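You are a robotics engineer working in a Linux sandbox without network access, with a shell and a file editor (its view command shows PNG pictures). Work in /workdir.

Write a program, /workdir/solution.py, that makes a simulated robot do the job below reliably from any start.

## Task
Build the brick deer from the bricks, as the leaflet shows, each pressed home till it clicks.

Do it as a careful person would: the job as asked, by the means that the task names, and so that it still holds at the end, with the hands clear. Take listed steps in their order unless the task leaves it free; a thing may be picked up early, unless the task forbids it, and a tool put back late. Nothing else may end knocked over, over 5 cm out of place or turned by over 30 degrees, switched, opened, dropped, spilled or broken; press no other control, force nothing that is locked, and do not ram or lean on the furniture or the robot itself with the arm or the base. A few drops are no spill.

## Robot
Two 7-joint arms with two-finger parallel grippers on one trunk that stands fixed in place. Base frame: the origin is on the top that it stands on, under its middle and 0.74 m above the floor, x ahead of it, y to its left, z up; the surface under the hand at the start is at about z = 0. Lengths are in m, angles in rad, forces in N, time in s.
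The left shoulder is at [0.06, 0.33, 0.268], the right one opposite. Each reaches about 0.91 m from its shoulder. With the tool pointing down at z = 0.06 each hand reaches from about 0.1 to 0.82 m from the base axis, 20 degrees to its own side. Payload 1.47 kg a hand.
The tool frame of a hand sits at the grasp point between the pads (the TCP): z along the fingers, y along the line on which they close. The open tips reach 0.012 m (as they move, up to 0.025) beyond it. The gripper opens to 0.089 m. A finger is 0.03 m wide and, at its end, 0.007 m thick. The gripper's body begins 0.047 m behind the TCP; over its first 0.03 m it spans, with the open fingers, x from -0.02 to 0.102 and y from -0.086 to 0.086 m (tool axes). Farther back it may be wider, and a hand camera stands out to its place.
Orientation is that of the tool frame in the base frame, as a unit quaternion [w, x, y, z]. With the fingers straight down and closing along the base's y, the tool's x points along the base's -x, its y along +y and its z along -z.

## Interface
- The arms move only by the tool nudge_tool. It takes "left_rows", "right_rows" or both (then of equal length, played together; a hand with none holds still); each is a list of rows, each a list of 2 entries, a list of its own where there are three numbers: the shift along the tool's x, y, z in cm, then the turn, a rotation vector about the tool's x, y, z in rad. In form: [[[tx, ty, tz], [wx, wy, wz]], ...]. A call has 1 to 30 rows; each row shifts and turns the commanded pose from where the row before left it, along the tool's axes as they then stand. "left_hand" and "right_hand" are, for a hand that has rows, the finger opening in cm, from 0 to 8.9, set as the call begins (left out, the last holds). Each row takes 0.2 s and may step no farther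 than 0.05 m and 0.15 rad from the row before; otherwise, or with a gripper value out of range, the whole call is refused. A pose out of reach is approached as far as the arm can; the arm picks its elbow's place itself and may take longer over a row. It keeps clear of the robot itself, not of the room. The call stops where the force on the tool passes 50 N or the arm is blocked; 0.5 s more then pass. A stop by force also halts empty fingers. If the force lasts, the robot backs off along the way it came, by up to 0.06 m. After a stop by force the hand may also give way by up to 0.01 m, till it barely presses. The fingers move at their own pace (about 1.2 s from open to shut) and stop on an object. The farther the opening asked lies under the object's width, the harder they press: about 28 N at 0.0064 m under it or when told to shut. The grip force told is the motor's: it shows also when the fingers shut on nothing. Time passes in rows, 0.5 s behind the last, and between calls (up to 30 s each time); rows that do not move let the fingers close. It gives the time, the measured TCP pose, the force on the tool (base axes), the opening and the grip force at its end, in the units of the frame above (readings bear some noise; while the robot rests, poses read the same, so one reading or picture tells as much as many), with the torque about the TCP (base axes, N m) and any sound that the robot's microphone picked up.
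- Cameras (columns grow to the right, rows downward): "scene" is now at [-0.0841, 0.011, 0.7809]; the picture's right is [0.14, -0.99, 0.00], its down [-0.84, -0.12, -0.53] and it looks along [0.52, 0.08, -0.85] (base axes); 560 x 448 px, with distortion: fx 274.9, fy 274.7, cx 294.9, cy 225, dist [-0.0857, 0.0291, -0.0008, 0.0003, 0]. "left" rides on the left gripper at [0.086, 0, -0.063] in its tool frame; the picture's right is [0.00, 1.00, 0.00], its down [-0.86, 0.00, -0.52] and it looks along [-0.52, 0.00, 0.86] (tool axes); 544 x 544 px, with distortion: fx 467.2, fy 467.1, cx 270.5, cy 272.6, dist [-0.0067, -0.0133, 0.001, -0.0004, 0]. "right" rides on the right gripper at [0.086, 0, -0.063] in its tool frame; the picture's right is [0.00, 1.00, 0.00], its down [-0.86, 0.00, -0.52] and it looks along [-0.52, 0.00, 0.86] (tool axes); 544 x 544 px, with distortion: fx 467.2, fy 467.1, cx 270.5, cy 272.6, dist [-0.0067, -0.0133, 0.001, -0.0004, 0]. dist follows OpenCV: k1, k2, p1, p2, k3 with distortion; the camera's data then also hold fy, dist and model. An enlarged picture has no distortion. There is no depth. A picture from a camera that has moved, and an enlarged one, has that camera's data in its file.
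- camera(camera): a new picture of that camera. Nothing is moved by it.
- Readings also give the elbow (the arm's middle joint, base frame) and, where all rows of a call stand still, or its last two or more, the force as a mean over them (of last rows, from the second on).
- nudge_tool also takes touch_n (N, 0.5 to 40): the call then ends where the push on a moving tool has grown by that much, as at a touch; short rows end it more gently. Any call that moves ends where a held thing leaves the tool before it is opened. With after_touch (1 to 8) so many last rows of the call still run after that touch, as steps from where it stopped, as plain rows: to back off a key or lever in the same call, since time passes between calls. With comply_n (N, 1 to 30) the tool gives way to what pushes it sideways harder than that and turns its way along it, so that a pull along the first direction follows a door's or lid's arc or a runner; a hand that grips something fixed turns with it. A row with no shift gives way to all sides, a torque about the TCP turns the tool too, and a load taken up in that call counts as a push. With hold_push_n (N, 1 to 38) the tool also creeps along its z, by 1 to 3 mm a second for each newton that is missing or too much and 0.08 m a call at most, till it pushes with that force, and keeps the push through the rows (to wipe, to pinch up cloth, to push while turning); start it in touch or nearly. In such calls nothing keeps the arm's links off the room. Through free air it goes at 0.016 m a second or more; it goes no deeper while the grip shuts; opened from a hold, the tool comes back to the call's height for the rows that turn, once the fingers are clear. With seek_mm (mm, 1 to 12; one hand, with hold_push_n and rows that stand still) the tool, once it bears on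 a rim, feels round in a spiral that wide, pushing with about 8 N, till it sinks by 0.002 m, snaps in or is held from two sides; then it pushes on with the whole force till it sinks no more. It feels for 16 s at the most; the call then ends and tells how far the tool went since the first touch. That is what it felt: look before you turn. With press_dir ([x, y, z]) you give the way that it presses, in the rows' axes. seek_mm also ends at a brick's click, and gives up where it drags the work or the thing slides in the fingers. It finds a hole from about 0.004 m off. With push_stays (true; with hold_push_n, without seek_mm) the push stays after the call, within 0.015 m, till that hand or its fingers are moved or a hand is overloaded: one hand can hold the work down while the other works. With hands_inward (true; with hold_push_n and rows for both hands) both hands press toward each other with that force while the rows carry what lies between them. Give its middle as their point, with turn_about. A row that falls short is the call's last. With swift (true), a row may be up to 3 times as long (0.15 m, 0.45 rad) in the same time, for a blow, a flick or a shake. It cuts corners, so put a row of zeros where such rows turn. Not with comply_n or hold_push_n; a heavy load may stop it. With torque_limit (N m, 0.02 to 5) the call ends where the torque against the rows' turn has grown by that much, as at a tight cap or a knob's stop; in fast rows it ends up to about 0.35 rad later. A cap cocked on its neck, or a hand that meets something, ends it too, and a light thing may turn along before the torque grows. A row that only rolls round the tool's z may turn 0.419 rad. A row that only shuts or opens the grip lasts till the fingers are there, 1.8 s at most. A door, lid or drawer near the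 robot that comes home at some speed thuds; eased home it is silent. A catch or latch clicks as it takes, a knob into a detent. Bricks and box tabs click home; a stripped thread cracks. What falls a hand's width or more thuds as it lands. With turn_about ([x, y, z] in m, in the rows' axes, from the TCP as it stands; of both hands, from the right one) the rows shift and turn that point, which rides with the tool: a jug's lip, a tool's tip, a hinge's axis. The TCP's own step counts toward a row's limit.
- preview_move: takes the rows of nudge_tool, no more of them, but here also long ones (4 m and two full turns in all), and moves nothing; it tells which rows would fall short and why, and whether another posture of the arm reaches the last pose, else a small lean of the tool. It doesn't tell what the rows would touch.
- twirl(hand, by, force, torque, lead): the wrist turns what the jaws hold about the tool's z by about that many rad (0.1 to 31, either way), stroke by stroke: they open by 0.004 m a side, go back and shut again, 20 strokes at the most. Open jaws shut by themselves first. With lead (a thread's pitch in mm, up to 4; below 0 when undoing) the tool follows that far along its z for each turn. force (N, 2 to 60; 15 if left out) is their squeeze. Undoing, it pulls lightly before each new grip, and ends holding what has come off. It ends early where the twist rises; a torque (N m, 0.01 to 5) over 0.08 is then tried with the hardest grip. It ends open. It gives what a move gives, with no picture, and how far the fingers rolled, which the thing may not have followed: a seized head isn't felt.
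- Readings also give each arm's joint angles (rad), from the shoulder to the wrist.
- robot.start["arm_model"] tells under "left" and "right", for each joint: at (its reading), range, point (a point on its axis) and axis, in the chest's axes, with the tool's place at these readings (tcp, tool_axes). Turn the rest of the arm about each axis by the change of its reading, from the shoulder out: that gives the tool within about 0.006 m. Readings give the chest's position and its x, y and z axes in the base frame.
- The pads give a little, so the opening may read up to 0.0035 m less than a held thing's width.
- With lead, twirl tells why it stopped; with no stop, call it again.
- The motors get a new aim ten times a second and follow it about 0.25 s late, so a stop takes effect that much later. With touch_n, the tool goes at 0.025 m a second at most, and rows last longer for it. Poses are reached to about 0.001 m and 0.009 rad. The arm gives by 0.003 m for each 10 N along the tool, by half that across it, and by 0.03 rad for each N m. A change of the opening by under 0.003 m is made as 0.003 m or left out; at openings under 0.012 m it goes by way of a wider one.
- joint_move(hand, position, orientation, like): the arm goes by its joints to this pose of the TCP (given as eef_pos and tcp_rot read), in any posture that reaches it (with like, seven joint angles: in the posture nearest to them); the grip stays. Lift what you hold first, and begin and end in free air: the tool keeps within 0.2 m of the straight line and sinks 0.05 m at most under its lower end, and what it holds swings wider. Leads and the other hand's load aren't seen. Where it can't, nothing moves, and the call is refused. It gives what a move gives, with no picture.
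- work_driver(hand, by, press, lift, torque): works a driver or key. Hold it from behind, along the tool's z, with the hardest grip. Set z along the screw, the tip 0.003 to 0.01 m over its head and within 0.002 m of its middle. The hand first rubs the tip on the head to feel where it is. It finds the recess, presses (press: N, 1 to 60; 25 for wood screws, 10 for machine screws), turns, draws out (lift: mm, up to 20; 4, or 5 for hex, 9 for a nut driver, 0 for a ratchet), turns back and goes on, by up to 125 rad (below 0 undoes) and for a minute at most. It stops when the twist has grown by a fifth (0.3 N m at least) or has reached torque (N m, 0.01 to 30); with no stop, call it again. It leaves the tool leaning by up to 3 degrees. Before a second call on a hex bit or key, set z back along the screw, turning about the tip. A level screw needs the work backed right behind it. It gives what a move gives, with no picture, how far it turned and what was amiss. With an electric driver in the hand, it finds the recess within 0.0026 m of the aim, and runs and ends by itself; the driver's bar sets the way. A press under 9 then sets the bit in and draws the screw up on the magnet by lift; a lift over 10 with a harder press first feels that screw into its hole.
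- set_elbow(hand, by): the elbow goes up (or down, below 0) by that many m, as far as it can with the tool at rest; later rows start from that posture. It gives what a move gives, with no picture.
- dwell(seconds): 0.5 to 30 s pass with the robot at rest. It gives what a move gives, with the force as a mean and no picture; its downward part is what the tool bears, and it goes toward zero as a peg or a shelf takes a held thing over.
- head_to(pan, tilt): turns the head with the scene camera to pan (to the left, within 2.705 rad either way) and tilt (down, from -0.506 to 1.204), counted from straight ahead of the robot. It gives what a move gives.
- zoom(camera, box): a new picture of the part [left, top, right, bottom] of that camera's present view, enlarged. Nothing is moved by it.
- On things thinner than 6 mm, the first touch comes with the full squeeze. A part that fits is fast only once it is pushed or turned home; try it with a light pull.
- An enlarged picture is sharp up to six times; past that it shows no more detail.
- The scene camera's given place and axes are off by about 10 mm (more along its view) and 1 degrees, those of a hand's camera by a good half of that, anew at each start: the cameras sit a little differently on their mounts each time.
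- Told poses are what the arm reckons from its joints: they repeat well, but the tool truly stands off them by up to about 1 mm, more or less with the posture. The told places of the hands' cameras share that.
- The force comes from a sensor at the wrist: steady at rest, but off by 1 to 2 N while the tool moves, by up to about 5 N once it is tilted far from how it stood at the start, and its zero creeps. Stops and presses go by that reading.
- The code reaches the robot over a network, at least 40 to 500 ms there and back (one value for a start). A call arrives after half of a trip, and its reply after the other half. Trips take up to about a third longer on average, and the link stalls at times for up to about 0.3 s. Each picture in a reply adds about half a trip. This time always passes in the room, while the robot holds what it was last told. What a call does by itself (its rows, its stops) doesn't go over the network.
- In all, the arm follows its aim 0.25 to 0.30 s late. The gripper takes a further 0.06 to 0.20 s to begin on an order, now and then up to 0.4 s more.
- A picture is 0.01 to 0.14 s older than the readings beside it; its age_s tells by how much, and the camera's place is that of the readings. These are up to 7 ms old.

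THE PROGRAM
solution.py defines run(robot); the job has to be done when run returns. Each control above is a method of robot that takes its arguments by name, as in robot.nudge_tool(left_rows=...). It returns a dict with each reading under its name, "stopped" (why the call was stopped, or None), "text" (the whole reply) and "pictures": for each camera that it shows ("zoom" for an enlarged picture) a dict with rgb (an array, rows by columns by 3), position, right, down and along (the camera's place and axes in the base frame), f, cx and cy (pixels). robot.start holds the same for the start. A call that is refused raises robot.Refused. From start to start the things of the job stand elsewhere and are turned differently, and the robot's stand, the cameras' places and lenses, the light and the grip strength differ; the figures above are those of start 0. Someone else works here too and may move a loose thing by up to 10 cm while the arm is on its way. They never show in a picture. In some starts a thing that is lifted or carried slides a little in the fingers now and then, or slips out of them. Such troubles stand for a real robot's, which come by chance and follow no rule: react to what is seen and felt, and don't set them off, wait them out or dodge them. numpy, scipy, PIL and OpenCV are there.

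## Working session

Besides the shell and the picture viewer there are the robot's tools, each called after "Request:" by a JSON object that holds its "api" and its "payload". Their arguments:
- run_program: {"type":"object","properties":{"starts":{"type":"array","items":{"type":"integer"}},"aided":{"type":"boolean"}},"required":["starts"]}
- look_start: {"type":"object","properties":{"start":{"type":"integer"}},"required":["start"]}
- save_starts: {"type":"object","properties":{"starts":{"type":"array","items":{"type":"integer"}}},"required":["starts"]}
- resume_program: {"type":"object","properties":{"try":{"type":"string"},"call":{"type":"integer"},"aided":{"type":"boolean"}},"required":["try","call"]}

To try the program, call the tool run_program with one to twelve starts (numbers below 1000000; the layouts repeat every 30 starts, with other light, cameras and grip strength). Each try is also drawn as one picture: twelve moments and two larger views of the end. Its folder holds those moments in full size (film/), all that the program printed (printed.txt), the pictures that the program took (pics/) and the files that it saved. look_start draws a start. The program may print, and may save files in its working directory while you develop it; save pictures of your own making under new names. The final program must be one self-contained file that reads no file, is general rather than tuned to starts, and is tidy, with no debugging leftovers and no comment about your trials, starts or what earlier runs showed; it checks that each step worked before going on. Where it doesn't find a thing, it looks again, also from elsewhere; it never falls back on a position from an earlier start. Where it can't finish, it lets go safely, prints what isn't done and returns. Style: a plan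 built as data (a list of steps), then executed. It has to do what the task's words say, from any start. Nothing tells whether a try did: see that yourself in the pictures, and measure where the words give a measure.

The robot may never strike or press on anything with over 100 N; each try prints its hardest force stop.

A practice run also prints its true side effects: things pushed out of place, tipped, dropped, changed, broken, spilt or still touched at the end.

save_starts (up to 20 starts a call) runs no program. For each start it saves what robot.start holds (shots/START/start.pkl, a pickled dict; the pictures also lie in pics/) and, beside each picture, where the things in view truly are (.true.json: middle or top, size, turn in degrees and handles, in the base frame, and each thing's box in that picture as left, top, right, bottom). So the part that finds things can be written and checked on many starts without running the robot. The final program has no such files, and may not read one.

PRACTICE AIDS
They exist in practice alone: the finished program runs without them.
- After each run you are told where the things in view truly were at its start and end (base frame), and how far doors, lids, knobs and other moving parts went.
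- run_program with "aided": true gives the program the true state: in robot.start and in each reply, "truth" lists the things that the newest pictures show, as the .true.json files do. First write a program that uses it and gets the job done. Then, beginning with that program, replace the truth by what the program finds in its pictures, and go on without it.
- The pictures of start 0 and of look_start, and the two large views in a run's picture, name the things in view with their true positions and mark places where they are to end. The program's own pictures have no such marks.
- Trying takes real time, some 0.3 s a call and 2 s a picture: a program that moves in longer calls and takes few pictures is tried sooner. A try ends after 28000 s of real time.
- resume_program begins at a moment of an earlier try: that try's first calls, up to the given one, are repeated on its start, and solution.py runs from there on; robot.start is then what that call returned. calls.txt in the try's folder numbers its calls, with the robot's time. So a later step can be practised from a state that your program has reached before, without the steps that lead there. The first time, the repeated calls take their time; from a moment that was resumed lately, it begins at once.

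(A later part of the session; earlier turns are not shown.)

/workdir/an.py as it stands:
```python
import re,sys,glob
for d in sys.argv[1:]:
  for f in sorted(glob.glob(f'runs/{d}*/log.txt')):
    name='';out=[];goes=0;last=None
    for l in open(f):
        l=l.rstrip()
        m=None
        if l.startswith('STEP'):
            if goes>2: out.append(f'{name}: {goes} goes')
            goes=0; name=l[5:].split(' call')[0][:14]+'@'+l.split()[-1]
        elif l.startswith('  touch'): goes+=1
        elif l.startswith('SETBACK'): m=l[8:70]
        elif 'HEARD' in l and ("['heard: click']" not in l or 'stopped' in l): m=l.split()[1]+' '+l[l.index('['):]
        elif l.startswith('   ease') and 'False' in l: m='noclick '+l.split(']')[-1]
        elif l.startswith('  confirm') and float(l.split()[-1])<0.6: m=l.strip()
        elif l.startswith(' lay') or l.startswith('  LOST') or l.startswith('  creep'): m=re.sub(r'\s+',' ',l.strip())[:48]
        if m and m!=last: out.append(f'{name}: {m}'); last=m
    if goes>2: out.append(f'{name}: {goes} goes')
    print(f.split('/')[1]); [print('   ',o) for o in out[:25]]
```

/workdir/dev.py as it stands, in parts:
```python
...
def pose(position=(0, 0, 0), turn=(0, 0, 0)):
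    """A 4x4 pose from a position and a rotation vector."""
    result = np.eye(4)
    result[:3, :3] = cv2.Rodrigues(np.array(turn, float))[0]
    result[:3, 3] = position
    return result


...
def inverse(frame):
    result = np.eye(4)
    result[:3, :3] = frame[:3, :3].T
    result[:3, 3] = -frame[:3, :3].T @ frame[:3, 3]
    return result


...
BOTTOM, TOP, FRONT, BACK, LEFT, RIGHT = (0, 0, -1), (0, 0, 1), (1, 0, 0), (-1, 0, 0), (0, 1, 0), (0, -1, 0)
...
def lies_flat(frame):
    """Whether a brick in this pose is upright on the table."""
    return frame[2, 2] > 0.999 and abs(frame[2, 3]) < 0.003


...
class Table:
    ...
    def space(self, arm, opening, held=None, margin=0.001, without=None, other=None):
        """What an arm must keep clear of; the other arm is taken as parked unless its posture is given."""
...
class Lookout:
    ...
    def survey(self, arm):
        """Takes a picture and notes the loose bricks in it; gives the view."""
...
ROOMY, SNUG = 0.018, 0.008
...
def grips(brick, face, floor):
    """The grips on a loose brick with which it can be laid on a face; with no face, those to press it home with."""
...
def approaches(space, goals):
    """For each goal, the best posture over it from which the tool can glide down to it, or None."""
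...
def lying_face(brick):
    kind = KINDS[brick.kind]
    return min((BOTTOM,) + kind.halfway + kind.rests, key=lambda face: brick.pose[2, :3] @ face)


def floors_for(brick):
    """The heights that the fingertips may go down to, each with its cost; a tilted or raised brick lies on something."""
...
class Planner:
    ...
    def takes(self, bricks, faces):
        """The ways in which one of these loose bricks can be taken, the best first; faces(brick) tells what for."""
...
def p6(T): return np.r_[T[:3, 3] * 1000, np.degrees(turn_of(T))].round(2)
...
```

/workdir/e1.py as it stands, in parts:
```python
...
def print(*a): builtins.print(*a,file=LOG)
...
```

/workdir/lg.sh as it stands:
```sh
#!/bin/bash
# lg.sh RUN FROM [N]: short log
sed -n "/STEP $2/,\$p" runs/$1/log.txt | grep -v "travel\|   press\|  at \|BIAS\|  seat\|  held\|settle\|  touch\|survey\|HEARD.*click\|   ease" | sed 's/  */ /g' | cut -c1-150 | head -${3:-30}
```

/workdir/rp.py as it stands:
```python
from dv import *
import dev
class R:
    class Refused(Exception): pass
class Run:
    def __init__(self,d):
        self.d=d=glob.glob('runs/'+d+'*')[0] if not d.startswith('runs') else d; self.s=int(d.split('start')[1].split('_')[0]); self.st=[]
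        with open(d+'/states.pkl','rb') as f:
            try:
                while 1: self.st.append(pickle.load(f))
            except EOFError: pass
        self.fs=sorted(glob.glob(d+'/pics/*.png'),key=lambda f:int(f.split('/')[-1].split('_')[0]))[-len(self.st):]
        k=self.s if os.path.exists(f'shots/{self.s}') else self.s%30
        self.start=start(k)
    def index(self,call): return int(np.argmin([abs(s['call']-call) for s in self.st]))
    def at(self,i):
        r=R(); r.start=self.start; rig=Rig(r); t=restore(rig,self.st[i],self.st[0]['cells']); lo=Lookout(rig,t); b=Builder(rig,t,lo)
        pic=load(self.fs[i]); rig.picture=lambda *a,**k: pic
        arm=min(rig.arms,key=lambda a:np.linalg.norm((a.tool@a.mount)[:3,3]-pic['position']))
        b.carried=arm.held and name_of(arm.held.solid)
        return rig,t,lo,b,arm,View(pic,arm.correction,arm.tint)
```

Request:
{"api": "run_program", "payload": {"starts": [86,87,88,91,92,98,100,101,103,107,112,115]}}

```text
start 86: the program ran to its end; ended at 970 s after 644 calls; force stops 0; side effects: none; picture: runs/029_start86/film.png
truly, at the start (base frame, m): green base plate middle [0.417, 0.1, 0.005], turned 97.0 degrees; black two-by-two brick middle [0.56, -0.193, 0.012], turned -69.0 degrees; black two-by-two brick middle [0.371, -0.093, 0.012], turned -126.0 degrees; brown two-by-two brick middle [0.529, 0.086, 0.012], turned 176.0 degrees; brown two-by-two brick middle [0.186, 0.074, 0.012], turned -26.0 degrees; brown two-by-six brick middle [0.695, 0.007, 0.012], turned -144.0 degrees; white two-by-two sloped brick middle [0.451, -0.064, 0.012], turned 42.0 degrees; white two-by-two brick middle [0.276, 0.177, 0.012], turned 150.0 degrees; brown two-by-two brick middle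 [0.225, -0.176, 0.012], turned -37.0 degrees; brown two-by-three brick middle [0.307, 0.044, 0.012], turned -66.0 degrees; brown two-by-four building plate middle [0.755, -0.12, 0.005], turned 96.0 degrees; beige one-by-two brick middle [0.142, -0.118, 0.012], turned 86.0 degrees; beige one-by-two brick middle [0.352, -0.192, 0.012], turned -143.0 degrees; beige one-by-four building plate middle [0.627, 0.102, 0.005], turned 103.0 degrees; beige one-by-four building plate middle [0.121, -0.028, 0.005], turned 30.0 degrees; leaflet middle [0.425, 0.353, 0.133], turned -1.0 degrees
truly, at the end (base frame, m): green base plate middle [0.408, 0.096, 0.005], turned 96.0 degrees; black two-by-two brick middle [0.405, 0.128, 0.018], turned 6.0 degrees; black two-by-two brick middle [0.411, 0.064, 0.018], turned -85.0 degrees; brown two-by-two brick middle [0.411, 0.064, 0.037], turned -85.0 degrees; brown two-by-two brick middle [0.404, 0.128, 0.095], turned -84.0 degrees; brown two-by-six brick middle [0.408, 0.096, 0.057], turned -84.0 degrees; white two-by-two sloped brick middle [0.411, 0.064, 0.076], turned 96.0 degrees; white two-by-two brick middle [0.405, 0.128, 0.076], turned -84.0 degrees; brown two-by-two brick middle [0.405, 0.128, 0.037], turned -84.0 degrees; brown two-by-three brick middle [0.403, 0.136, 0.114], turned 96.0 degrees; brown two-by-four building plate middle [0.404, 0.128, 0.127], turned -175.0 degrees; beige one-by-two brick middle [0.428, 0.13, 0.14], turned 95.0 degrees; beige one-by-two brick middle [0.38, 0.125, 0.14], turned 96.0 degrees; beige one-by-four building plate middle [0.427, 0.13, 0.153], turned 95.0 degrees; beige one-by-four building plate middle [0.38, 0.125, 0.152], turned 96.0 degrees
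neck: the brown 2x2 is not where it was
The deer is built.

start 87: the program ran to its end; ended at 1048 s after 677 calls; force stops 0; side effects: none; picture: runs/029_start87/film.png
truly, at the start (base frame, m): green base plate middle [0.208, -0.011, 0.005], turned 87.0 degrees; black two-by-two brick middle [0.241, -0.139, 0.012], turned -8.0 degrees; black two-by-two brick middle [0.34, 0.09, 0.012], turned 131.0 degrees; brown two-by-two brick middle [0.389, -0.189, 0.012], turned 101.0 degrees; brown two-by-two brick middle [0.454, 0.282, 0.012], turned 176.0 degrees; brown two-by-six brick middle [0.244, -0.343, 0.012], turned 1.0 degrees; white two-by-two sloped brick middle [0.25, 0.176, 0.012], turned -40.0 degrees; white two-by-two brick middle [0.487, 0.013, 0.012], turned 78.0 degrees; brown two-by-two brick middle [0.452, 0.106, 0.012], turned 37.0 degrees; brown two-by-three brick middle [0.141, 0.175, 0.012], turned 161.0 degrees; brown two-by-four building plate middle [0.275, -0.252, 0.005], turned -116.0 degrees; beige one-by-two brick middle [0.345, 0.261, 0.012], turned 39.0 degrees; beige one-by-two brick middle [0.097, -0.108, 0.012], turned 92.0 degrees; beige one-by-four building plate middle [0.432, -0.122, 0.005], turned 27.0 degrees; beige one-by-four building plate middle [0.407, -0.036, 0.005], turned 164.0 degrees; leaflet middle [0.645, -0.032, 0.133], turned -86.0 degrees
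truly, at the end (base frame, m): green base plate middle [0.197, -0.016, 0.005], turned 87.0 degrees; black two-by-two brick middle [0.199, 0.016, 0.018], turned -93.0 degrees; black two-by-two brick middle [0.195, -0.048, 0.018], turned 177.0 degrees; brown two-by-two brick middle [0.199, 0.016, 0.037], turned 177.0 degrees; brown two-by-two brick middle [0.198, 0.016, 0.095], turned -3.0 degrees; brown two-by-six brick middle [0.197, -0.016, 0.057], turned -93.0 degrees; white two-by-two sloped brick middle [0.195, -0.048, 0.076], turned 87.0 degrees; white two-by-two brick middle [0.199, 0.016, 0.076], turned -3.0 degrees; brown two-by-two brick middle [0.195, -0.048, 0.037], turned -93.0 degrees; brown two-by-three brick middle [0.199, 0.024, 0.114], turned -93.0 degrees; brown two-by-four building plate middle [0.198, 0.016, 0.127], turned 177.0 degrees; beige one-by-two brick middle [0.222, 0.015, 0.14], turned 87.0 degrees; beige one-by-two brick middle [0.174, 0.017, 0.14], turned 87.0 degrees; beige one-by-four building plate middle [0.222, 0.015, 0.153], turned 88.0 degrees; beige one-by-four building plate middle [0.174, 0.017, 0.153], turned -93.0 degrees
right antler's stem: the brick is not in the right hand
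The deer is built.

start 88: the program ran to its end; ended at 939 s after 665 calls; force stops 0; side effects: none; picture: runs/029_start88/film.png
truly, at the start (base frame, m): green base plate middle [0.39, 0.136, 0.005], turned -160.0 degrees; black two-by-two brick middle [0.451, -0.162, 0.012], turned 117.0 degrees; black two-by-two brick middle [0.849, -0.053, 0.012], turned 129.0 degrees; brown two-by-two brick middle [0.277, 0.014, 0.012], turned 30.0 degrees; brown two-by-two brick middle [0.578, 0.019, 0.012], turned 41.0 degrees; brown two-by-six brick middle [0.13, 0.152, 0.012], turned -154.0 degrees; white two-by-two sloped brick middle [0.857, 0.019, 0.012], turned -137.0 degrees; white two-by-two brick middle [0.855, -0.2, 0.012], turned -143.0 degrees; brown two-by-two brick middle [0.702, -0.148, 0.012], turned 171.0 degrees; brown two-by-three brick middle [0.591, -0.136, 0.012], turned 83.0 degrees; brown two-by-four building plate middle [0.363, -0.07, 0.005], turned -15.0 degrees; beige one-by-two brick middle [0.648, 0.153, 0.012], turned -13.0 degrees; beige one-by-two brick middle [0.275, -0.052, 0.012], turned 149.0 degrees; beige one-by-four building plate middle [0.32, -0.137, 0.005], turned -149.0 degrees; beige one-by-four building plate middle [0.468, -0.092, 0.005], turned 2.0 degrees; leaflet middle [0.406, -0.364, 0.133], turned -180.0 degrees
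truly, at the end (base frame, m): green base plate middle [0.377, 0.125, 0.005], turned -159.0 degrees; black two-by-two brick middle [0.407, 0.137, 0.018], turned 111.0 degrees; black two-by-two brick middle [0.348, 0.113, 0.018], turned -159.0 degrees; brown two-by-two brick middle [0.348, 0.113, 0.037], turned 21.0 degrees; brown two-by-two brick middle [0.407, 0.137, 0.037], turned -159.0 degrees; brown two-by-six brick middle [0.377, 0.125, 0.057], turned -159.0 degrees; white two-by-two sloped brick middle [0.347, 0.113, 0.076], turned 21.0 degrees; white two-by-two brick middle [0.407, 0.137, 0.076], turned 111.0 degrees; brown two-by-two brick middle [0.407, 0.137, 0.095], turned -159.0 degrees; brown two-by-three brick middle [0.414, 0.14, 0.114], turned 21.0 degrees; brown two-by-four building plate middle [0.407, 0.137, 0.127], turned 111.0 degrees; beige one-by-two brick middle [0.398, 0.159, 0.14], turned -159.0 degrees; beige one-by-two brick middle [0.416, 0.115, 0.14], turned -159.0 degrees; beige one-by-four building plate middle [0.398, 0.159, 0.152], turned 21.0 degrees; beige one-by-four building plate middle [0.416, 0.115, 0.153], turned 21.0 degrees
left antler's stem: the left arm was stopped: stopped (left hand): the held thing left the tool; the commanded pose is now the measured one
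The deer is built.

start 91: the program ran to its end; ended at 1142 s after 665 calls; force stops 0; side effects: none; picture: runs/029_start91/film.png
truly, at the start (base frame, m): green base plate middle [0.673, 0.157, 0.005], turned -64.0 degrees; black two-by-two brick middle [0.33, 0.25, 0.012], turned 72.0 degrees; black two-by-two brick middle [0.797, 0.154, 0.012], turned 112.0 degrees; brown two-by-two brick middle [0.514, -0.085, 0.012], turned 27.0 degrees; brown two-by-two brick middle [0.843, -0.051, 0.012], turned 58.0 degrees; brown two-by-six brick middle [0.358, -0.061, 0.012], turned -166.0 degrees; white two-by-two sloped brick middle [0.454, -0.045, 0.012], turned -179.0 degrees; white two-by-two brick middle [0.586, -0.07, 0.012], turned 119.0 degrees; brown two-by-two brick middle [0.75, 0.013, 0.012], turned 67.0 degrees; brown two-by-three brick middle [0.652, -0.184, 0.012], turned 148.0 degrees; brown two-by-four building plate middle [0.221, -0.019, 0.005], turned -43.0 degrees; beige one-by-two brick middle [0.642, -0.067, 0.012], turned -94.0 degrees; beige one-by-two brick middle [0.612, 0.03, 0.012], turned 15.0 degrees; beige one-by-four building plate middle [0.379, 0.032, 0.005], turned -68.0 degrees; beige one-by-four building plate middle [0.715, -0.075, 0.005], turned 66.0 degrees; leaflet middle [0.63, -0.348, 0.133], turned 176.0 degrees
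truly, at the end (base frame, m): green base plate middle [0.655, 0.163, 0.005], turned -63.0 degrees; black two-by-two brick middle [0.64, 0.191, 0.018], turned -153.0 degrees; black two-by-two brick middle [0.67, 0.134, 0.018], turned 117.0 degrees; brown two-by-two brick middle [0.67, 0.134, 0.037], turned -63.0 degrees; brown two-by-two brick middle [0.64, 0.191, 0.095], turned 117.0 degrees; brown two-by-six brick middle [0.655, 0.163, 0.057], turned 117.0 degrees; white two-by-two sloped brick middle [0.669, 0.134, 0.076], turned 117.0 degrees; white two-by-two brick middle [0.64, 0.191, 0.076], turned 27.0 degrees; brown two-by-two brick middle [0.64, 0.191, 0.037], turned 27.0 degrees; brown two-by-three brick middle [0.636, 0.198, 0.114], turned 117.0 degrees; brown two-by-four building plate middle [0.64, 0.191, 0.127], turned 27.0 degrees; beige one-by-two brick middle [0.618, 0.18, 0.14], turned 117.0 degrees; beige one-by-two brick middle [0.661, 0.202, 0.14], turned 117.0 degrees; beige one-by-four building plate middle [0.661, 0.202, 0.153], turned 117.0 degrees; beige one-by-four building plate middle [0.618, 0.18, 0.153], turned -63.0 degrees
brow: the left arm was stopped: stopped (left hand): the held thing left the tool; the commanded pose is now the measured one
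brow: the brick is not in the left hand
The deer is built.

start 92: the program ran to its end; ended at 1134 s after 756 calls; force stops 0; side effects: none; picture: runs/029_start92/film.png
truly, at the start (base frame, m): green base plate middle [0.383, -0.16, 0.005], turned -158.0 degrees; black two-by-two brick middle [0.767, -0.129, 0.012], turned -64.0 degrees; black two-by-two brick middle [0.365, 0.126, 0.012], turned -140.0 degrees; brown two-by-two brick middle [0.441, 0.082, 0.012], turned 16.0 degrees; brown two-by-two brick middle [0.286, 0.05, 0.012], turned 71.0 degrees; brown two-by-six brick middle [0.559, 0.028, 0.012], turned -28.0 degrees; white two-by-two sloped brick middle [0.345, 0.065, 0.012], turned 85.0 degrees; white two-by-two brick middle [0.396, 0.009, 0.012], turned -173.0 degrees; brown two-by-two brick middle [0.163, 0.016, 0.012], turned -167.0 degrees; brown two-by-three brick middle [0.196, -0.244, 0.012], turned -138.0 degrees; brown two-by-four building plate middle [0.316, -0.035, 0.005], turned -71.0 degrees; beige one-by-two brick middle [0.206, 0.192, 0.012], turned 115.0 degrees; beige one-by-two brick middle [0.592, -0.146, 0.012], turned -52.0 degrees; beige one-by-four building plate middle [0.656, -0.003, 0.005], turned -48.0 degrees; beige one-by-four building plate middle [0.112, 0.159, 0.005], turned 67.0 degrees; leaflet middle [0.388, 0.343, 0.133], turned 2.0 degrees
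truly, at the end (base frame, m): green base plate middle [0.363, -0.165, 0.005], turned -159.0 degrees; black two-by-two brick middle [0.392, -0.154, 0.018], turned 111.0 degrees; black two-by-two brick middle [0.333, -0.177, 0.018], turned 111.0 degrees; brown two-by-two brick middle [0.333, -0.177, 0.037], turned -69.0 degrees; brown two-by-two brick middle [0.392, -0.154, 0.037], turned 111.0 degrees; brown two-by-six brick middle [0.363, -0.165, 0.057], turned -159.0 degrees; white two-by-two sloped brick middle [0.333, -0.177, 0.076], turned 21.0 degrees; white two-by-two brick middle [0.392, -0.154, 0.076], turned -159.0 degrees; brown two-by-two brick middle [0.392, -0.154, 0.095], turned -159.0 degrees; brown two-by-three brick middle [0.4, -0.151, 0.114], turned -159.0 degrees; brown two-by-four building plate middle [0.392, -0.154, 0.127], turned -69.0 degrees; beige one-by-two brick middle [0.383, -0.132, 0.14], turned -159.0 degrees; beige one-by-two brick middle [0.401, -0.176, 0.14], turned 21.0 degrees; beige one-by-four building plate middle [0.401, -0.176, 0.153], turned 21.0 degrees; beige one-by-four building plate middle [0.383, -0.132, 0.153], turned -159.0 degrees
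The deer is built.

start 98: the program ran to its end; ended at 1193 s after 756 calls; force stops 0; side effects: none; picture: runs/029_start98/film.png
truly, at the start (base frame, m): green base plate middle [0.283, 0.035, 0.005], turned -88.0 degrees; black two-by-two brick middle [0.162, 0.038, 0.012], turned -156.0 degrees; brown two-by-two brick middle [0.271, -0.157, 0.012], turned -74.0 degrees; brown two-by-two brick middle [0.184, 0.297, 0.012], turned 139.0 degrees; brown two-by-six brick middle [0.443, 0.057, 0.012], turned -83.0 degrees; white two-by-two sloped brick middle [0.544, 0.311, 0.012], turned -127.0 degrees; white two-by-two brick middle [0.381, 0.125, 0.012], turned -127.0 degrees; brown two-by-two brick middle [0.244, 0.321, 0.012], turned 37.0 degrees; brown two-by-three brick middle [0.387, 0.35, 0.012], turned -43.0 degrees; brown two-by-four building plate middle [0.359, -0.283, 0.005], turned 90.0 degrees; beige one-by-two brick middle [0.439, 0.147, 0.012], turned -141.0 degrees; beige one-by-two brick middle [0.124, -0.17, 0.012], turned 72.0 degrees; beige one-by-four building plate middle [0.182, -0.177, 0.005], turned -77.0 degrees; beige one-by-four building plate middle [0.172, 0.097, 0.005], turned 28.0 degrees; leaflet middle [0.626, 0.049, 0.133], turned -79.0 degrees
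truly, at the end (base frame, m): green base plate middle [0.273, 0.034, 0.005], turned -87.0 degrees; black two-by-two brick middle [0.271, 0.066, 0.018], turned -87.0 degrees; black two-by-two brick middle [0.275, 0.002, 0.018], turned 3.0 degrees; brown two-by-two brick middle [0.275, 0.002, 0.037], turned 3.0 degrees; brown two-by-two brick middle [0.271, 0.066, 0.095], turned -87.0 degrees; brown two-by-six brick middle [0.273, 0.034, 0.057], turned -87.0 degrees; white two-by-two sloped brick middle [0.275, 0.002, 0.076], turned 93.0 degrees; white two-by-two brick middle [0.271, 0.066, 0.076], turned 93.0 degrees; brown two-by-two brick middle [0.271, 0.066, 0.037], turned 93.0 degrees; brown two-by-three brick middle [0.271, 0.074, 0.114], turned -87.0 degrees; brown two-by-four building plate middle [0.271, 0.066, 0.127], turned -177.0 degrees; beige one-by-two brick middle [0.295, 0.068, 0.14], turned -87.0 degrees; beige one-by-two brick middle [0.247, 0.065, 0.14], turned 93.0 degrees; beige one-by-four building plate middle [0.295, 0.068, 0.153], turned 93.0 degrees; beige one-by-four building plate middle [0.247, 0.065, 0.153], turned 93.0 degrees
hind hoof: something lies where the black 2x2 was to be laid
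neck: the brown 2x2 is not where it was
The deer is built.

start 100: the program ran to its end; ended at 1120 s after 649 calls; force stops 0; side effects: none; picture: runs/029_start100/film.png
truly, at the start (base frame, m): green base plate middle [0.403, -0.14, 0.005], turned -168.0 degrees; black two-by-two brick middle [0.577, 0.044, 0.012], turned 169.0 degrees; black two-by-two brick middle [0.244, 0.009, 0.012], turned 120.0 degrees; brown two-by-two brick middle [0.712, -0.013, 0.012], turned 60.0 degrees; brown two-by-two brick middle [0.479, 0.066, 0.012], turned -175.0 degrees; brown two-by-six brick middle [0.644, 0.041, 0.012], turned -75.0 degrees; white two-by-two sloped brick middle [0.305, 0.012, 0.012], turned -14.0 degrees; white two-by-two brick middle [0.087, 0.021, 0.012], turned -65.0 degrees; brown two-by-two brick middle [0.395, -0.017, 0.012], turned -50.0 degrees; brown two-by-three brick middle [0.192, 0.152, 0.012], turned 126.0 degrees; brown two-by-four building plate middle [0.796, -0.139, 0.005], turned 110.0 degrees; beige one-by-two brick middle [0.306, 0.1, 0.012], turned -65.0 degrees; beige one-by-two brick middle [0.627, -0.162, 0.012], turned -8.0 degrees; beige one-by-four building plate middle [0.473, -0.033, 0.005], turned -178.0 degrees; beige one-by-four building plate middle [0.098, 0.181, 0.005], turned -110.0 degrees; leaflet middle [0.377, 0.353, 0.133], turned -3.0 degrees
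truly, at the end (base frame, m): green base plate middle [0.389, -0.138, 0.005], turned -167.0 degrees; black two-by-two brick middle [0.358, -0.145, 0.018], turned 103.0 degrees; black two-by-two brick middle [0.42, -0.131, 0.018], turned 13.0 degrees; brown two-by-two brick middle [0.42, -0.131, 0.095], turned 103.0 degrees; brown two-by-two brick middle [0.42, -0.131, 0.037], turned 13.0 degrees; brown two-by-six brick middle [0.389, -0.138, 0.057], turned -167.0 degrees; white two-by-two sloped brick middle [0.357, -0.145, 0.076], turned 13.0 degrees; white two-by-two brick middle [0.42, -0.131, 0.076], turned 13.0 degrees; brown two-by-two brick middle [0.358, -0.145, 0.037], turned -77.0 degrees; brown two-by-three brick middle [0.428, -0.129, 0.114], turned 13.0 degrees; brown two-by-four building plate middle [0.42, -0.13, 0.127], turned -77.0 degrees; beige one-by-two brick middle [0.425, -0.154, 0.14], turned 12.0 degrees; beige one-by-two brick middle [0.415, -0.107, 0.14], turned 12.0 degrees; beige one-by-four building plate middle [0.425, -0.154, 0.153], turned 12.0 degrees; beige one-by-four building plate middle [0.415, -0.107, 0.153], turned 12.0 degrees
chest: something lies where the white 2x2 was to be laid
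The deer is built.

start 101: the program ran to its end; ended at 950 s after 658 calls; force stops 0; side effects: none; picture: runs/029_start101/film.png
truly, at the start (base frame, m): green base plate middle [0.371, -0.14, 0.005], turned 16.0 degrees; black two-by-two brick middle [0.464, 0.037, 0.012], turned -75.0 degrees; black two-by-two brick middle [0.765, -0.003, 0.012], turned 41.0 degrees; brown two-by-two brick middle [0.215, -0.078, 0.012], turned 143.0 degrees; brown two-by-two brick middle [0.586, 0.139, 0.012], turned 39.0 degrees; brown two-by-six brick middle [0.63, -0.033, 0.012], turned -96.0 degrees; white two-by-two sloped brick middle [0.754, -0.19, 0.012], turned -152.0 degrees; white two-by-two brick middle [0.579, 0.207, 0.012], turned -121.0 degrees; brown two-by-two brick middle [0.789, 0.099, 0.012], turned -157.0 degrees; brown two-by-three brick middle [0.782, -0.077, 0.012], turned -6.0 degrees; brown two-by-four building plate middle [0.366, 0.074, 0.005], turned -70.0 degrees; beige one-by-two brick middle [0.64, 0.243, 0.012], turned -96.0 degrees; beige one-by-two brick middle [0.201, 0.108, 0.012], turned 31.0 degrees; beige one-by-four building plate middle [0.394, -0.022, 0.005], turned 69.0 degrees; beige one-by-four building plate middle [0.525, 0.196, 0.005], turned 98.0 degrees; leaflet middle [0.484, -0.351, 0.133], turned 180.0 degrees
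truly, at the end (base frame, m): green base plate middle [0.361, -0.132, 0.005], turned 17.0 degrees; black two-by-two brick middle [0.33, -0.142, 0.018], turned 17.0 degrees; black two-by-two brick middle [0.391, -0.123, 0.018], turned -73.0 degrees; brown two-by-two brick middle [0.391, -0.123, 0.095], turned -73.0 degrees; brown two-by-two brick middle [0.33, -0.142, 0.037], turned 17.0 degrees; brown two-by-six brick middle [0.361, -0.132, 0.057], turned -163.0 degrees; white two-by-two sloped brick middle [0.33, -0.142, 0.076], turned 17.0 degrees; white two-by-two brick middle [0.391, -0.123, 0.076], turned 107.0 degrees; brown two-by-two brick middle [0.391, -0.123, 0.037], turned -73.0 degrees; brown two-by-three brick middle [0.399, -0.12, 0.114], turned -163.0 degrees; brown two-by-four building plate middle [0.391, -0.122, 0.127], turned -73.0 degrees; beige one-by-two brick middle [0.398, -0.145, 0.14], turned -163.0 degrees; beige one-by-two brick middle [0.384, -0.099, 0.139], turned 17.0 degrees; beige one-by-four building plate middle [0.398, -0.145, 0.153], turned 17.0 degrees; beige one-by-four building plate middle [0.384, -0.099, 0.152], turned 18.0 degrees
body: the left arm was stopped: stopped (left hand): the held thing left the tool; the commanded pose is now the measured one
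head: the right arm was stopped: stopped (right hand): the held thing left the tool; the commanded pose is now the measured one
The deer is built.

start 103: the program ran to its end; ended at 1195 s after 792 calls; force stops 0; side effects: none; picture: runs/029_start103/film.png
truly, at the start (base frame, m): green base plate middle [0.473, -0.078, 0.005], turned -178.0 degrees; black two-by-two brick middle [0.243, 0.169, 0.012], turned -46.0 degrees; black two-by-two brick middle [0.771, -0.004, 0.012], turned -126.0 degrees; brown two-by-two brick middle [0.393, 0.17, 0.012], turned 53.0 degrees; brown two-by-two brick middle [0.722, -0.218, 0.012], turned 67.0 degrees; brown two-by-six brick middle [0.302, -0.082, 0.012], turned -36.0 degrees; white two-by-two sloped brick middle [0.891, -0.204, 0.012], turned 79.0 degrees; white two-by-two brick middle [0.809, -0.085, 0.012], turned -123.0 degrees; brown two-by-two brick middle [0.678, -0.149, 0.012], turned -126.0 degrees; brown two-by-three brick middle [0.55, 0.019, 0.012], turned 44.0 degrees; brown two-by-four building plate middle [0.195, -0.043, 0.005], turned 82.0 degrees; beige one-by-two brick middle [0.676, -0.041, 0.012], turned -150.0 degrees; beige one-by-two brick middle [0.49, 0.077, 0.012], turned 12.0 degrees; beige one-by-four building plate middle [0.466, 0.158, 0.005], turned 96.0 degrees; beige one-by-four building plate middle [0.64, 0.194, 0.005], turned -158.0 degrees; leaflet middle [0.446, -0.335, 0.133], turned -172.0 degrees
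truly, at the end (base frame, m): green base plate middle [0.46, -0.079, 0.005], turned -179.0 degrees; black two-by-two brick middle [0.428, -0.079, 0.018], turned -179.0 degrees; black two-by-two brick middle [0.492, -0.078, 0.018], turned 91.0 degrees; brown two-by-two brick middle [0.428, -0.079, 0.037], turned -179.0 degrees; brown two-by-two brick middle [0.492, -0.078, 0.095], turned 92.0 degrees; brown two-by-six brick middle [0.46, -0.079, 0.057], turned 1.0 degrees; white two-by-two sloped brick middle [0.428, -0.079, 0.076], turned 1.0 degrees; white two-by-two brick middle [0.492, -0.078, 0.076], turned 91.0 degrees; brown two-by-two brick middle [0.492, -0.078, 0.037], turned -179.0 degrees; brown two-by-three brick middle [0.5, -0.077, 0.114], turned 1.0 degrees; brown two-by-four building plate middle [0.492, -0.077, 0.127], turned -89.0 degrees; beige one-by-two brick middle [0.492, -0.053, 0.14], turned 1.0 degrees; beige one-by-two brick middle [0.493, -0.101, 0.14], turned 1.0 degrees; beige one-by-four building plate middle [0.492, -0.053, 0.152], turned 1.0 degrees; beige one-by-four building plate middle [0.493, -0.101, 0.153], turned -178.0 degrees
hind hoof: the black 2x2 is not where it was
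hind hoof: the right hand was stopped on its way down
front leg: the right arm was stopped: stopped (right hand): the held thing left the tool; the commanded pose is now the measured one
The deer is built.

start 107: the program ran to its end; ended at 194 s after 88 calls; force stops 0; side effects: none; picture: runs/029_start107/film.png
truly, at the start (base frame, m): green base plate middle [0.398, -0.082, 0.005], turned -83.0 degrees; black two-by-two brick middle [0.607, 0.086, 0.012], turned 25.0 degrees; black two-by-two brick middle [0.249, -0.033, 0.012], turned 17.0 degrees; brown two-by-two brick middle [0.423, 0.176, 0.012], turned -89.0 degrees; brown two-by-two brick middle [0.22, 0.128, 0.012], turned -63.0 degrees; brown two-by-six brick middle [0.684, 0.213, 0.012], turned -4.0 degrees; white two-by-two sloped brick middle [0.109, -0.184, 0.012], turned 155.0 degrees; white two-by-two brick middle [0.246, -0.13, 0.012], turned -46.0 degrees; brown two-by-two brick middle [0.163, 0.115, 0.012], turned 170.0 degrees; brown two-by-three brick middle [0.024, 0.15, 0.012], turned -143.0 degrees; brown two-by-four building plate middle [0.738, -0.07, 0.005], turned -29.0 degrees; beige one-by-two brick middle [0.297, 0.105, 0.012], turned -99.0 degrees; beige one-by-two brick middle [0.547, -0.122, 0.012], turned -45.0 degrees; beige one-by-four building plate middle [0.651, -0.094, 0.005], turned 123.0 degrees; beige one-by-four building plate middle [0.094, -0.017, 0.005], turned -87.0 degrees; leaflet middle [0.376, 0.34, 0.133], turned -7.0 degrees
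truly, at the end (base frame, m): green base plate middle [0.398, -0.081, 0.005], turned -83.0 degrees; black two-by-two brick middle [0.401, -0.113, 0.018], turned 7.0 degrees; black two-by-two brick middle [0.375, -0.051, 0.022], turned -70.0 degrees; brown two-by-two brick middle [0.423, 0.176, 0.012], turned -89.0 degrees; brown two-by-two brick middle [0.22, 0.128, 0.012], turned -63.0 degrees; brown two-by-six brick middle [0.684, 0.213, 0.012], turned -4.0 degrees; white two-by-two sloped brick middle [0.109, -0.184, 0.012], turned 155.0 degrees; white two-by-two brick middle [0.246, -0.13, 0.012], turned -46.0 degrees; brown two-by-two brick middle [0.163, 0.115, 0.012], turned 170.0 degrees; brown two-by-three brick middle [0.024, 0.15, 0.012], turned -143.0 degrees; brown two-by-four building plate middle [0.738, -0.07, 0.005], turned -29.0 degrees; beige one-by-two brick middle [0.297, 0.105, 0.012], turned -99.0 degrees; beige one-by-two brick middle [0.547, -0.122, 0.012], turned -45.0 degrees; beige one-by-four building plate middle [0.651, -0.094, 0.005], turned 123.0 degrees; beige one-by-four building plate middle [0.094, -0.017, 0.005], turned -87.0 degrees
front hoof: the left arm was stopped: stopped (left hand): the held thing left the tool; the commanded pose is now the measured one
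front hoof: no hand can reach a black 2x2
front hoof: no hand can reach a black 2x2
front hoof: no hand can reach a black 2x2
front hoof: no hand can reach a black 2x2
front hoof: no hand can reach a black 2x2
front hoof: no hand can reach a black 2x2
front hoof: no hand can reach a black 2x2
front hoof: no hand can reach a black 2x2
front hoof: no hand can reach a black 2x2
front hoof: no hand can reach a black 2x2
front hoof: no hand can reach a black 2x2
front hoof: no hand can reach a black 2x2
front hoof: no hand can reach a black 2x2
front hoof: no hand can reach a black 2x2
front hoof: no hand can reach a black 2x2
Not done: front hoof, hind leg, front leg, body, tail, chest, neck, head, brow, right antler's stem, left antler's stem, right antler's top, left antler's top, firming the tail, firming the left antler's top

start 112: the program ran to its end; ended at 976 s after 701 calls; force stops 0; side effects: none; picture: runs/029_start112/film.png
truly, at the start (base frame, m): green base plate middle [0.355, 0.142, 0.005], turned 141.0 degrees; black two-by-two brick middle [0.365, 0.303, 0.012], turned -22.0 degrees; black two-by-two brick middle [0.483, 0.63, 0.012], turned 156.0 degrees; brown two-by-two brick middle [0.193, -0.138, 0.012], turned 61.0 degrees; brown two-by-two brick middle [0.381, 0.441, 0.012], turned 2.0 degrees; brown two-by-six brick middle [0.048, 0.122, 0.012], turned -41.0 degrees; white two-by-two sloped brick middle [0.677, 0.266, 0.012], turned 21.0 degrees; white two-by-two brick middle [0.65, 0.338, 0.012], turned 69.0 degrees; brown two-by-two brick middle [0.505, 0.205, 0.012], turned -141.0 degrees; brown two-by-three brick middle [0.481, 0.487, 0.012], turned 6.0 degrees; brown two-by-four building plate middle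 [0.193, 0.2, 0.005], turned 116.0 degrees; beige one-by-two brick middle [0.585, 0.518, 0.012], turned -41.0 degrees; beige one-by-two brick middle [0.25, 0.359, 0.012], turned 15.0 degrees; beige one-by-four building plate middle [0.195, 0.004, 0.005], turned -82.0 degrees; beige one-by-four building plate middle [0.442, 0.384, 0.005], turned 80.0 degrees; leaflet middle [0.517, -0.033, 0.133], turned -136.0 degrees
truly, at the end (base frame, m): green base plate middle [0.339, 0.148, 0.005], turned 143.0 degrees; black two-by-two brick middle [0.313, 0.168, 0.018], turned -37.0 degrees; black two-by-two brick middle [0.365, 0.129, 0.018], turned 143.0 degrees; brown two-by-two brick middle [0.313, 0.167, 0.095], turned -127.0 degrees; brown two-by-two brick middle [0.365, 0.129, 0.037], turned -127.0 degrees; brown two-by-six brick middle [0.339, 0.148, 0.057], turned 143.0 degrees; white two-by-two sloped brick middle [0.364, 0.129, 0.076], turned 143.0 degrees; white two-by-two brick middle [0.313, 0.167, 0.076], turned 53.0 degrees; brown two-by-two brick middle [0.313, 0.168, 0.037], turned 143.0 degrees; brown two-by-three brick middle [0.307, 0.172, 0.114], turned -37.0 degrees; brown two-by-four building plate middle [0.313, 0.167, 0.127], turned -127.0 degrees; beige one-by-two brick middle [0.327, 0.186, 0.14], turned 144.0 degrees; beige one-by-two brick middle [0.299, 0.148, 0.14], turned -36.0 degrees; beige one-by-four building plate middle [0.327, 0.186, 0.153], turned -36.0 degrees; beige one-by-four building plate middle [0.299, 0.148, 0.153], turned -36.0 degrees
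The deer is built.

start 115: the program ran to its end; ended at 1062 s after 646 calls; force stops 0; side effects: none; picture: runs/029_start115/film.png
truly, at the start (base frame, m): green base plate middle [0.245, -0.048, 0.005], turned -87.0 degrees; black two-by-two brick middle [0.314, -0.203, 0.012], turned -99.0 degrees; black two-by-two brick middle [0.455, 0.302, 0.012], turned -166.0 degrees; brown two-by-two brick middle [0.415, -0.155, 0.012], turned -82.0 degrees; brown two-by-two brick middle [0.286, 0.314, 0.012], turned -147.0 degrees; brown two-by-six brick middle [0.379, -0.371, 0.012], turned 116.0 degrees; white two-by-two sloped brick middle [0.35, 0.042, 0.012], turned -95.0 degrees; white two-by-two brick middle [0.249, 0.257, 0.012], turned 164.0 degrees; brown two-by-two brick middle [0.304, 0.101, 0.012], turned 85.0 degrees; brown two-by-three brick middle [0.455, 0.077, 0.012], turned -47.0 degrees; brown two-by-four building plate middle [0.34, -0.066, 0.005], turned -65.0 degrees; beige one-by-two brick middle [0.409, -0.008, 0.012], turned 107.0 degrees; beige one-by-two brick middle [0.233, 0.066, 0.012], turned -157.0 degrees; beige one-by-four building plate middle [0.134, -0.078, 0.005], turned 43.0 degrees; beige one-by-four building plate middle [0.475, 0.391, 0.005], turned 10.0 degrees; leaflet middle [0.663, 0.024, 0.133], turned -90.0 degrees
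truly, at the end (base frame, m): green base plate middle [0.238, -0.04, 0.005], turned -90.0 degrees; black two-by-two brick middle [0.238, -0.008, 0.018], turned -90.0 degrees; black two-by-two brick middle [0.238, -0.072, 0.018], turned 90.0 degrees; brown two-by-two brick middle [0.238, -0.008, 0.037], turned 90.0 degrees; brown two-by-two brick middle [0.237, -0.008, 0.095], turned -180.0 degrees; brown two-by-six brick middle [0.238, -0.04, 0.057], turned 90.0 degrees; white two-by-two sloped brick middle [0.238, -0.072, 0.076], turned 90.0 degrees; white two-by-two brick middle [0.237, -0.008, 0.076], turned 0.0 degrees; brown two-by-two brick middle [0.238, -0.072, 0.037], turned 90.0 degrees; brown two-by-three brick middle [0.237, 0.0, 0.114], turned -90.0 degrees; brown two-by-four building plate middle [0.237, -0.008, 0.127], turned 0.0 degrees; beige one-by-two brick middle [0.261, -0.008, 0.14], turned 90.0 degrees; beige one-by-two brick middle [0.213, -0.008, 0.14], turned -90.0 degrees; beige one-by-four building plate middle [0.213, -0.008, 0.153], turned 90.0 degrees; beige one-by-four building plate middle [0.261, -0.008, 0.153], turned -90.0 degrees
The deer is built.
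```

```bash
cd /workdir; ./lg.sh 029_start107 "front hoof" 14; python3 an.py 029 | grep -v ": lay\| \[\]$"; ls runs/029_start107/pics | tail -8
```

```text
STEP front hoof call 64
 take black 2x2 left [246.81 -33.55 -0.05 0. -0.01 16.42] (0, 0, -1) to None lean -0.0 0.032 0.0
 gripped 0.0315 [-0.45 -0.25 -0.36 -0.06 -0.36 -0.26] [-0.4 -0.2 0.4]
 HEARD 80 joint_move stopped (left hand): the held thing left the tool; the commanded pose is now the measured one ['heard: thud']
SETBACK the left arm was stopped: stopped (left hand): the held thing left the tool; the commanded pose is now the measured one
STEP front hoof call 80
 LOST at [ 382.7 -49.8 123.3 -142.39 109.35 0.72] 0.0
SETBACK no hand can reach a black 2x2
STEP front hoof call 86
SETBACK no hand can reach a black 2x2
STEP front hoof call 86
SETBACK no hand can reach a black 2x2
STEP front hoof call 86
SETBACK no hand can reach a black 2x2
029_start100
    chest@271: something lies where the white 2x2 was to be laid
029_start101
    body@208: 218 ['heard: thud']
    body@208: the left arm was stopped: stopped (left hand): the held thing 
    body@218: LOST at [545.2 -87.4 136.5 157.33 -87.21 0. ] 0.
    head@395: the right arm was stopped: stopped (right hand): the held thin
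    head@408: LOST at [ 500.3 56.2 110.1 125.03 -114.77 16.08]
029_start103
    hind hoof@29: the black 2x2 is not where it was
    hind hoof@38: creep stopped [0.3 0.3 0.7] [ 0.65 0.06 -31.89 0
    hind hoof@38: the right hand was stopped on its way down
    hind hoof@60: LOST at [ 440.2 -78.8 80.5 2.88 -179.75 0.36] 0.
    front leg@311: the right arm was stopped: stopped (right hand): the held thin
    front leg@324: LOST at [ 678.2 -149.6 116.8 -170.45 56.76 0.54]
    neck@522: 3 goes
029_start107
    front hoof@64: 80 ['heard: thud']
    front hoof@64: the left arm was stopped: stopped (left hand): the held thing 
    front hoof@80: LOST at [ 382.7 -49.8 123.3 -142.39 109.35 0.72]
    front hoof@80: no hand can reach a black 2x2
029_start112
    hind hoof@26: confirm 177 0.59
    left antler's @492: 539 ['heard: pop']
    left antler's @492: noclick  -0.75 False
    left antler's @492: 3 goes
    left antler's @597: 4 goes
029_start115
    hind hoof@26: confirm 177 0.5
    front hoof@75: confirm 177 0.58
029_start86
    neck@313: the brown 2x2 is not where it was
    left antler's @594: 3 goes
029_start87
    hind hoof@24: 4 goes
    front hoof@88: 4 goes
    right antler's@511: 524 ['heard: thud']
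    right antler's@511: the brick is not in the right hand
    right antler's@524: LOST at [346.7 262.2 119. 78.23 161.86 0.54] 0.0
029_start88
    left antler's @533: 545 ['heard: thud']
    left antler's @533: the left arm was stopped: stopped (left hand): the held thing 
    left antler's @545: LOST at [ 507.2 145.1 222. -179.31 14.39 -0.72] 
    right antler's@587: 3 goes
029_start91
    brow@452: 463 ['heard: thud']
    brow@452: the left arm was stopped: stopped (left hand): the held thing 
    brow@463: the brick is not in the left hand
    brow@464: LOST at [647.2 190. 226.9 153.75 -93.15 0. ] 0.0
029_start92
    hind hoof@24: 3 goes
    right antler's@510: noclick  0.15 False
    left antler's @659: 3 goes
029_start98
    hind hoof@25: something lies where the black 2x2 was to be laid
    hind hoof@55: 3 goes
    front hoof@110: 3 goes
    hind leg@153: 6 goes
    neck@429: the brown 2x2 is not where it was
087_right.json
087_right.png
093_left.json
093_left.png
095_zoom.json
095_zoom.png
109_right.json
109_right.png
```

```bash
cd /workdir; cat > t24.py <<'E'
from rp import *
import dev
r=Run('runs/029_start107'); print([s['call'] for s in r.st][-6:], r.fs[-3:])
ims=[]
for i in (-3,-2,-1):
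    rig,t,lo,b,arm,view=r.at(len(r.st)+i)
    v=lo.survey(arm)
    for br in t.loose:
        if br.kind.startswith('black'): print(i,br.kind,p6(br.pose),p6(inverse(t.base)@br.pose),br.distance)
    ims.append(cv2.resize(v.rgb,(544,544)))
cv2.imwrite('/tmp/a.png',np.hstack(ims)[...,::-1])
br=[x for x in t.loose if x.kind.startswith('black')][0]
print(lies_flat(br.pose), floors_for(br), lying_face(br))
for floor,extra in floors_for(br):
    gs=grips(br,BOTTOM,floor); print(floor,len(gs))
    for g in gs:
        out=[]
        for arm in rig.arms:
            for spare in (ROOMY,SNUG):
                sp=t.space(arm,g.width+spare,without=br)
                out.append(approaches(sp,[br.pose@g.tool])[0] is not None)
        print(p6(inverse(t.base)@br.pose@g.tool),g.width,round(g.cost,2),out)
print(len(b.planner.takes([br],to_right)))
E
python3 t24.py
```

```text
[47, 64, 68, 73, 75, 86] ['runs/029_start107/pics/093_left.png', 'runs/029_start107/pics/095_zoom.png', 'runs/029_start107/pics/109_right.png']
-3 black 2x2 [250.18 -32.95  -0.3    0.     0.02  16.68] [ 64.72 142.28  -0.3    0.02   0.01 -80.03] 0.20144332929942008
-2 black 2x2 [249.58 -33.21  -0.48   0.02   0.    16.65] [ 64.53 142.9   -0.48   0.01  -0.01 -80.07] 0.15185396368938198
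-1 black 2x2 [372.77 -50.1   10.38   0.9    1.04  19.65] [ 33.34  22.53  10.38   1.48   0.02 -77.07] 0.20386279118961828
False [(0.0, np.float64(2.0)), (0.011550000000000001, 0.5)] (0, 0, -1)
0.0 40
[ 43.92  24.78  40.04 168.86  19.15 -47.64] 0.0318 0.7 [True, True, True, True]
[ 40.66  24.04  40.23 172.83  19.6  -35.04] 0.0318 0.52 [True, True, True, True]
[ 37.46  23.3   39.29 175.89  19.94 -22.1 ] 0.0318 0.37 [True, True, True, True]
[ 37.07  23.21  36.46 178.85  20.28   0.  ] 0.0318 0.1 [True, True, True, True]
[  29.     21.36   38.82 -175.89  -19.94  -22.1 ] 0.0318 0.35 [True, True, True, True]
[  23.57   20.11   40.08 -170.28  -19.31  -43.48] 0.0318 0.61 [True, True, True, True]
[  22.53   19.87   39.64 -162.19  -18.39  -63.84] 0.0318 0.86 [False, False, True, True]
[  38.19   23.47   37.76 -151.78  -17.21  -82.92] 0.0318 1.08 [False, False, True, True]
[  41.57   24.24   35.73 -144.51  -16.39  -93.65] 0.0318 1.22 [False, False, True, True]
[  35.49   22.85   33.91 -139.26  -15.79 -100.47] 0.0318 1.31 [False, False, False, False]
[ 22.37  19.83  40.12 -16.74 147.67   4.72] 0.0318 0.66 [True, True, True, True]
[ 25.86  20.64  39.79 -17.71 156.19   3.59] 0.0318 0.5 [True, True, True, True]
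[ 29.    21.36  38.82 -18.68 164.7    2.35] 0.0318 0.35 [True, True, True, True]
[  37.07   23.21   36.46   20.28 -178.85   -0.  ] 0.0318 0.1 [True, True, True, True]
[  37.46   23.3    39.29   18.68 -164.7     2.35] 0.0318 0.37 [True, True, True, True]
[  42.99   24.57   40.5    17.07 -150.51    4.36] 0.0318 0.63 [True, True, True, True]
[  38.57   23.55   39.73   15.46 -136.31    6.08] 0.0318 0.87 [True, True, True, True]
[  34.56   22.63   37.23   13.84 -122.09    7.56] 0.0318 1.1 [True, True, True, True]
[  24.22   20.26   35.47   12.88 -113.55    8.34] 0.0318 1.24 [True, True, True, True]
[  28.87   21.33   33.23   12.23 -107.86    8.82] 0.0318 1.36 [False, False, True, True]
[ 30.71  33.06  40.03  95.4  119.77 -26.92] 0.0319 0.71 [True, True, True, True]
[ 31.46  29.76  40.13 100.21 125.81 -20.31] 0.0319 0.53 [True, True, True, True]
[ 32.19  26.58  39.19 104.85 131.64 -13.18] 0.0319 0.37 [True, True, True, True]
[ 32.28  26.21  36.33 112.15 140.79   0.  ] 0.0319 0.11 [True, True, True, True]
[  34.13   18.15   38.8  -104.85 -131.64  -13.18] 0.0319 0.36 [True, True, True, True]
[  35.37   12.73   40.06  -97.02 -121.81  -24.77] 0.0319 0.62 [True, True, True, True]
[  35.6    11.71   39.6   -88.77 -111.45  -34.94] 0.0319 0.87 [True, True, True, True]
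[  31.98   27.5    37.65  -80.19 -100.67  -43.81] 0.0319 1.09 [True, True, True, True]
[ 31.18  31.    35.59 -74.9  -94.04 -48.54] 0.0319 1.23 [True, True, True, True]
[ 32.56  24.98  33.79 -71.33 -89.55 -51.47] 0.0319 1.33 [True, True, False, False]
[  35.64   11.53   40.1  -122.61   97.66   34.59] 0.0319 0.67 [True, True, True, True]
[  34.85   15.01   39.77 -128.07  102.01   25.96] 0.0319 0.51 [True, True, True, True]
[  34.13   18.15   38.8  -133.18  106.09   16.74] 0.0319 0.36 [True, True, True, True]
[  32.28   26.21   36.33  140.79 -112.15   -0.  ] 0.0319 0.11 [True, True, True, True]
[  32.19   26.58   39.19  133.18 -106.09   16.74] 0.0319 0.37 [True, True, True, True]
[ 30.93  32.09  40.4  124.46 -99.14  31.78] 0.0319 0.63 [True, True, True, True]
[ 30.7   33.07  39.76 114.84 -91.47  45.2 ] 0.0319 0.89 [True, True, True, True]
[ 34.55  16.29  37.1  104.47 -83.21  57.07] 0.0319 1.11 [True, True, True, True]
[ 35.22  13.38  35.48  97.95 -78.02  63.47] 0.0319 1.24 [True, True, True, True]
[ 34.16  18.01  33.23  93.49 -74.47  67.45] 0.0319 1.36 [True, True, False, False]
0.011550000000000001 40
[ 44.93  25.02  41.73 168.86  19.15 -47.64] 0.0318 0.72 [True, True, True, True]
[ 41.15  24.15  41.42 172.83  19.6  -35.04] 0.0318 0.53 [True, True, True, True]
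[ 37.75  23.37  40.46 175.89  19.94 -22.1 ] 0.0318 0.37 [True, True, True, True]
[ 37.07  23.21  37.52 178.85  20.28   0.  ] 0.0318 0.11 [True, True, True, True]
[  28.59   21.26   40.46 -175.89  -19.94  -22.1 ] 0.0318 0.35 [True, True, True, True]
[  22.71   19.91   41.7  -170.28  -19.31  -43.48] 0.0318 0.62 [True, True, True, True]
[  31.82   22.     41.15 -162.19  -18.39  -63.84] 0.0318 0.87 [True, True, True, True]
[  36.54   23.09   38.84 -151.78  -17.21  -82.92] 0.0318 1.09 [False, False, True, True]
[  39.5    23.77   36.68 -144.51  -16.39  -93.65] 0.0318 1.22 [False, False, True, True]
[  40.86   24.08   36.29 -139.26  -15.79 -100.47] 0.0318 1.31 [False, False, False, False]
[ 21.41  19.61  41.73 -16.74 147.67   4.72] 0.0318 0.67 [True, True, True, True]
[ 25.19  20.48  41.42 -17.71 156.19   3.59] 0.0318 0.51 [True, True, True, True]
[ 28.59  21.26  40.46 -18.68 164.7    2.35] 0.0318 0.35 [True, True, True, True]
[  37.07   23.21   37.52   20.28 -178.85   -0.  ] 0.0318 0.11 [True, True, True, True]
[  37.75   23.37   40.46   18.68 -164.7     2.35] 0.0318 0.37 [True, True, True, True]
[  43.63   24.72   41.7    17.07 -150.51    4.36] 0.0318 0.64 [True, True, True, True]
[  39.85   23.85   41.15   15.46 -136.31    6.08] 0.0318 0.88 [True, True, True, True]
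[  37.01   23.2    38.84   13.84 -122.09    7.56] 0.0318 1.11 [True, True, True, True]
[  26.84   20.86   36.68   12.88 -113.55    8.34] 0.0318 1.24 [True, True, True, True]
[  25.4    20.53   36.26   12.23 -107.86    8.82] 0.0318 1.36 [False, False, True, True]
[ 30.47  34.07  41.73  95.4  119.77 -26.92] 0.0319 0.72 [True, True, True, True]
[ 31.34  30.29  41.41 100.21 125.81 -20.31] 0.0319 0.54 [True, True, True, True]
[ 32.12  26.89  40.46 104.85 131.64 -13.18] 0.0319 0.38 [True, True, True, True]
[ 32.28  26.21  37.51 112.15 140.79   0.  ] 0.0319 0.12 [True, True, True, True]
[  34.22   17.73   40.46 -104.85 -131.64  -13.18] 0.0319 0.37 [True, True, True, True]
[  35.57   11.86   41.69  -97.02 -121.81  -24.77] 0.0319 0.63 [True, True, True, True]
[  33.48   20.96   41.14  -88.77 -111.45  -34.94] 0.0319 0.88 [True, True, True, True]
[  32.39   25.69   38.84  -80.19 -100.67  -43.81] 0.0319 1.1 [True, True, True, True]
[ 31.72  28.65  36.67 -74.9  -94.04 -48.54] 0.0319 1.23 [True, True, False, False]
[ 31.41  30.01  36.29 -71.33 -89.55 -51.47] 0.0319 1.33 [True, True, False, False]
[  35.87   10.56   41.73 -122.61   97.66   34.59] 0.0319 0.69 [True, True, True, True]
[  35.     14.34   41.41 -128.07  102.01   25.96] 0.0319 0.52 [True, True, True, True]
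[  34.22   17.73   40.46 -133.18  106.09   16.74] 0.0319 0.37 [True, True, True, True]
[  32.28   26.21   37.51  140.79 -112.15   -0.  ] 0.0319 0.12 [True, True, True, True]
[  32.12   26.89   40.46  133.18 -106.09   16.74] 0.0319 0.38 [True, True, True, True]
[ 30.77  32.77  41.69 124.46 -99.14  31.78] 0.0319 0.64 [True, True, True, True]
[ 30.42  34.32  41.14 114.84 -91.47  45.2 ] 0.0319 0.9 [True, True, True, True]
[ 33.95  18.94  38.84 104.47 -83.21  57.07] 0.0319 1.12 [True, True, True, True]
[ 34.62  15.98  36.67  97.95 -78.02  63.47] 0.0319 1.25 [True, True, True, True]
[ 34.95  14.56  36.27  93.49 -74.47  67.45] 0.0319 1.36 [True, True, False, False]
144
```

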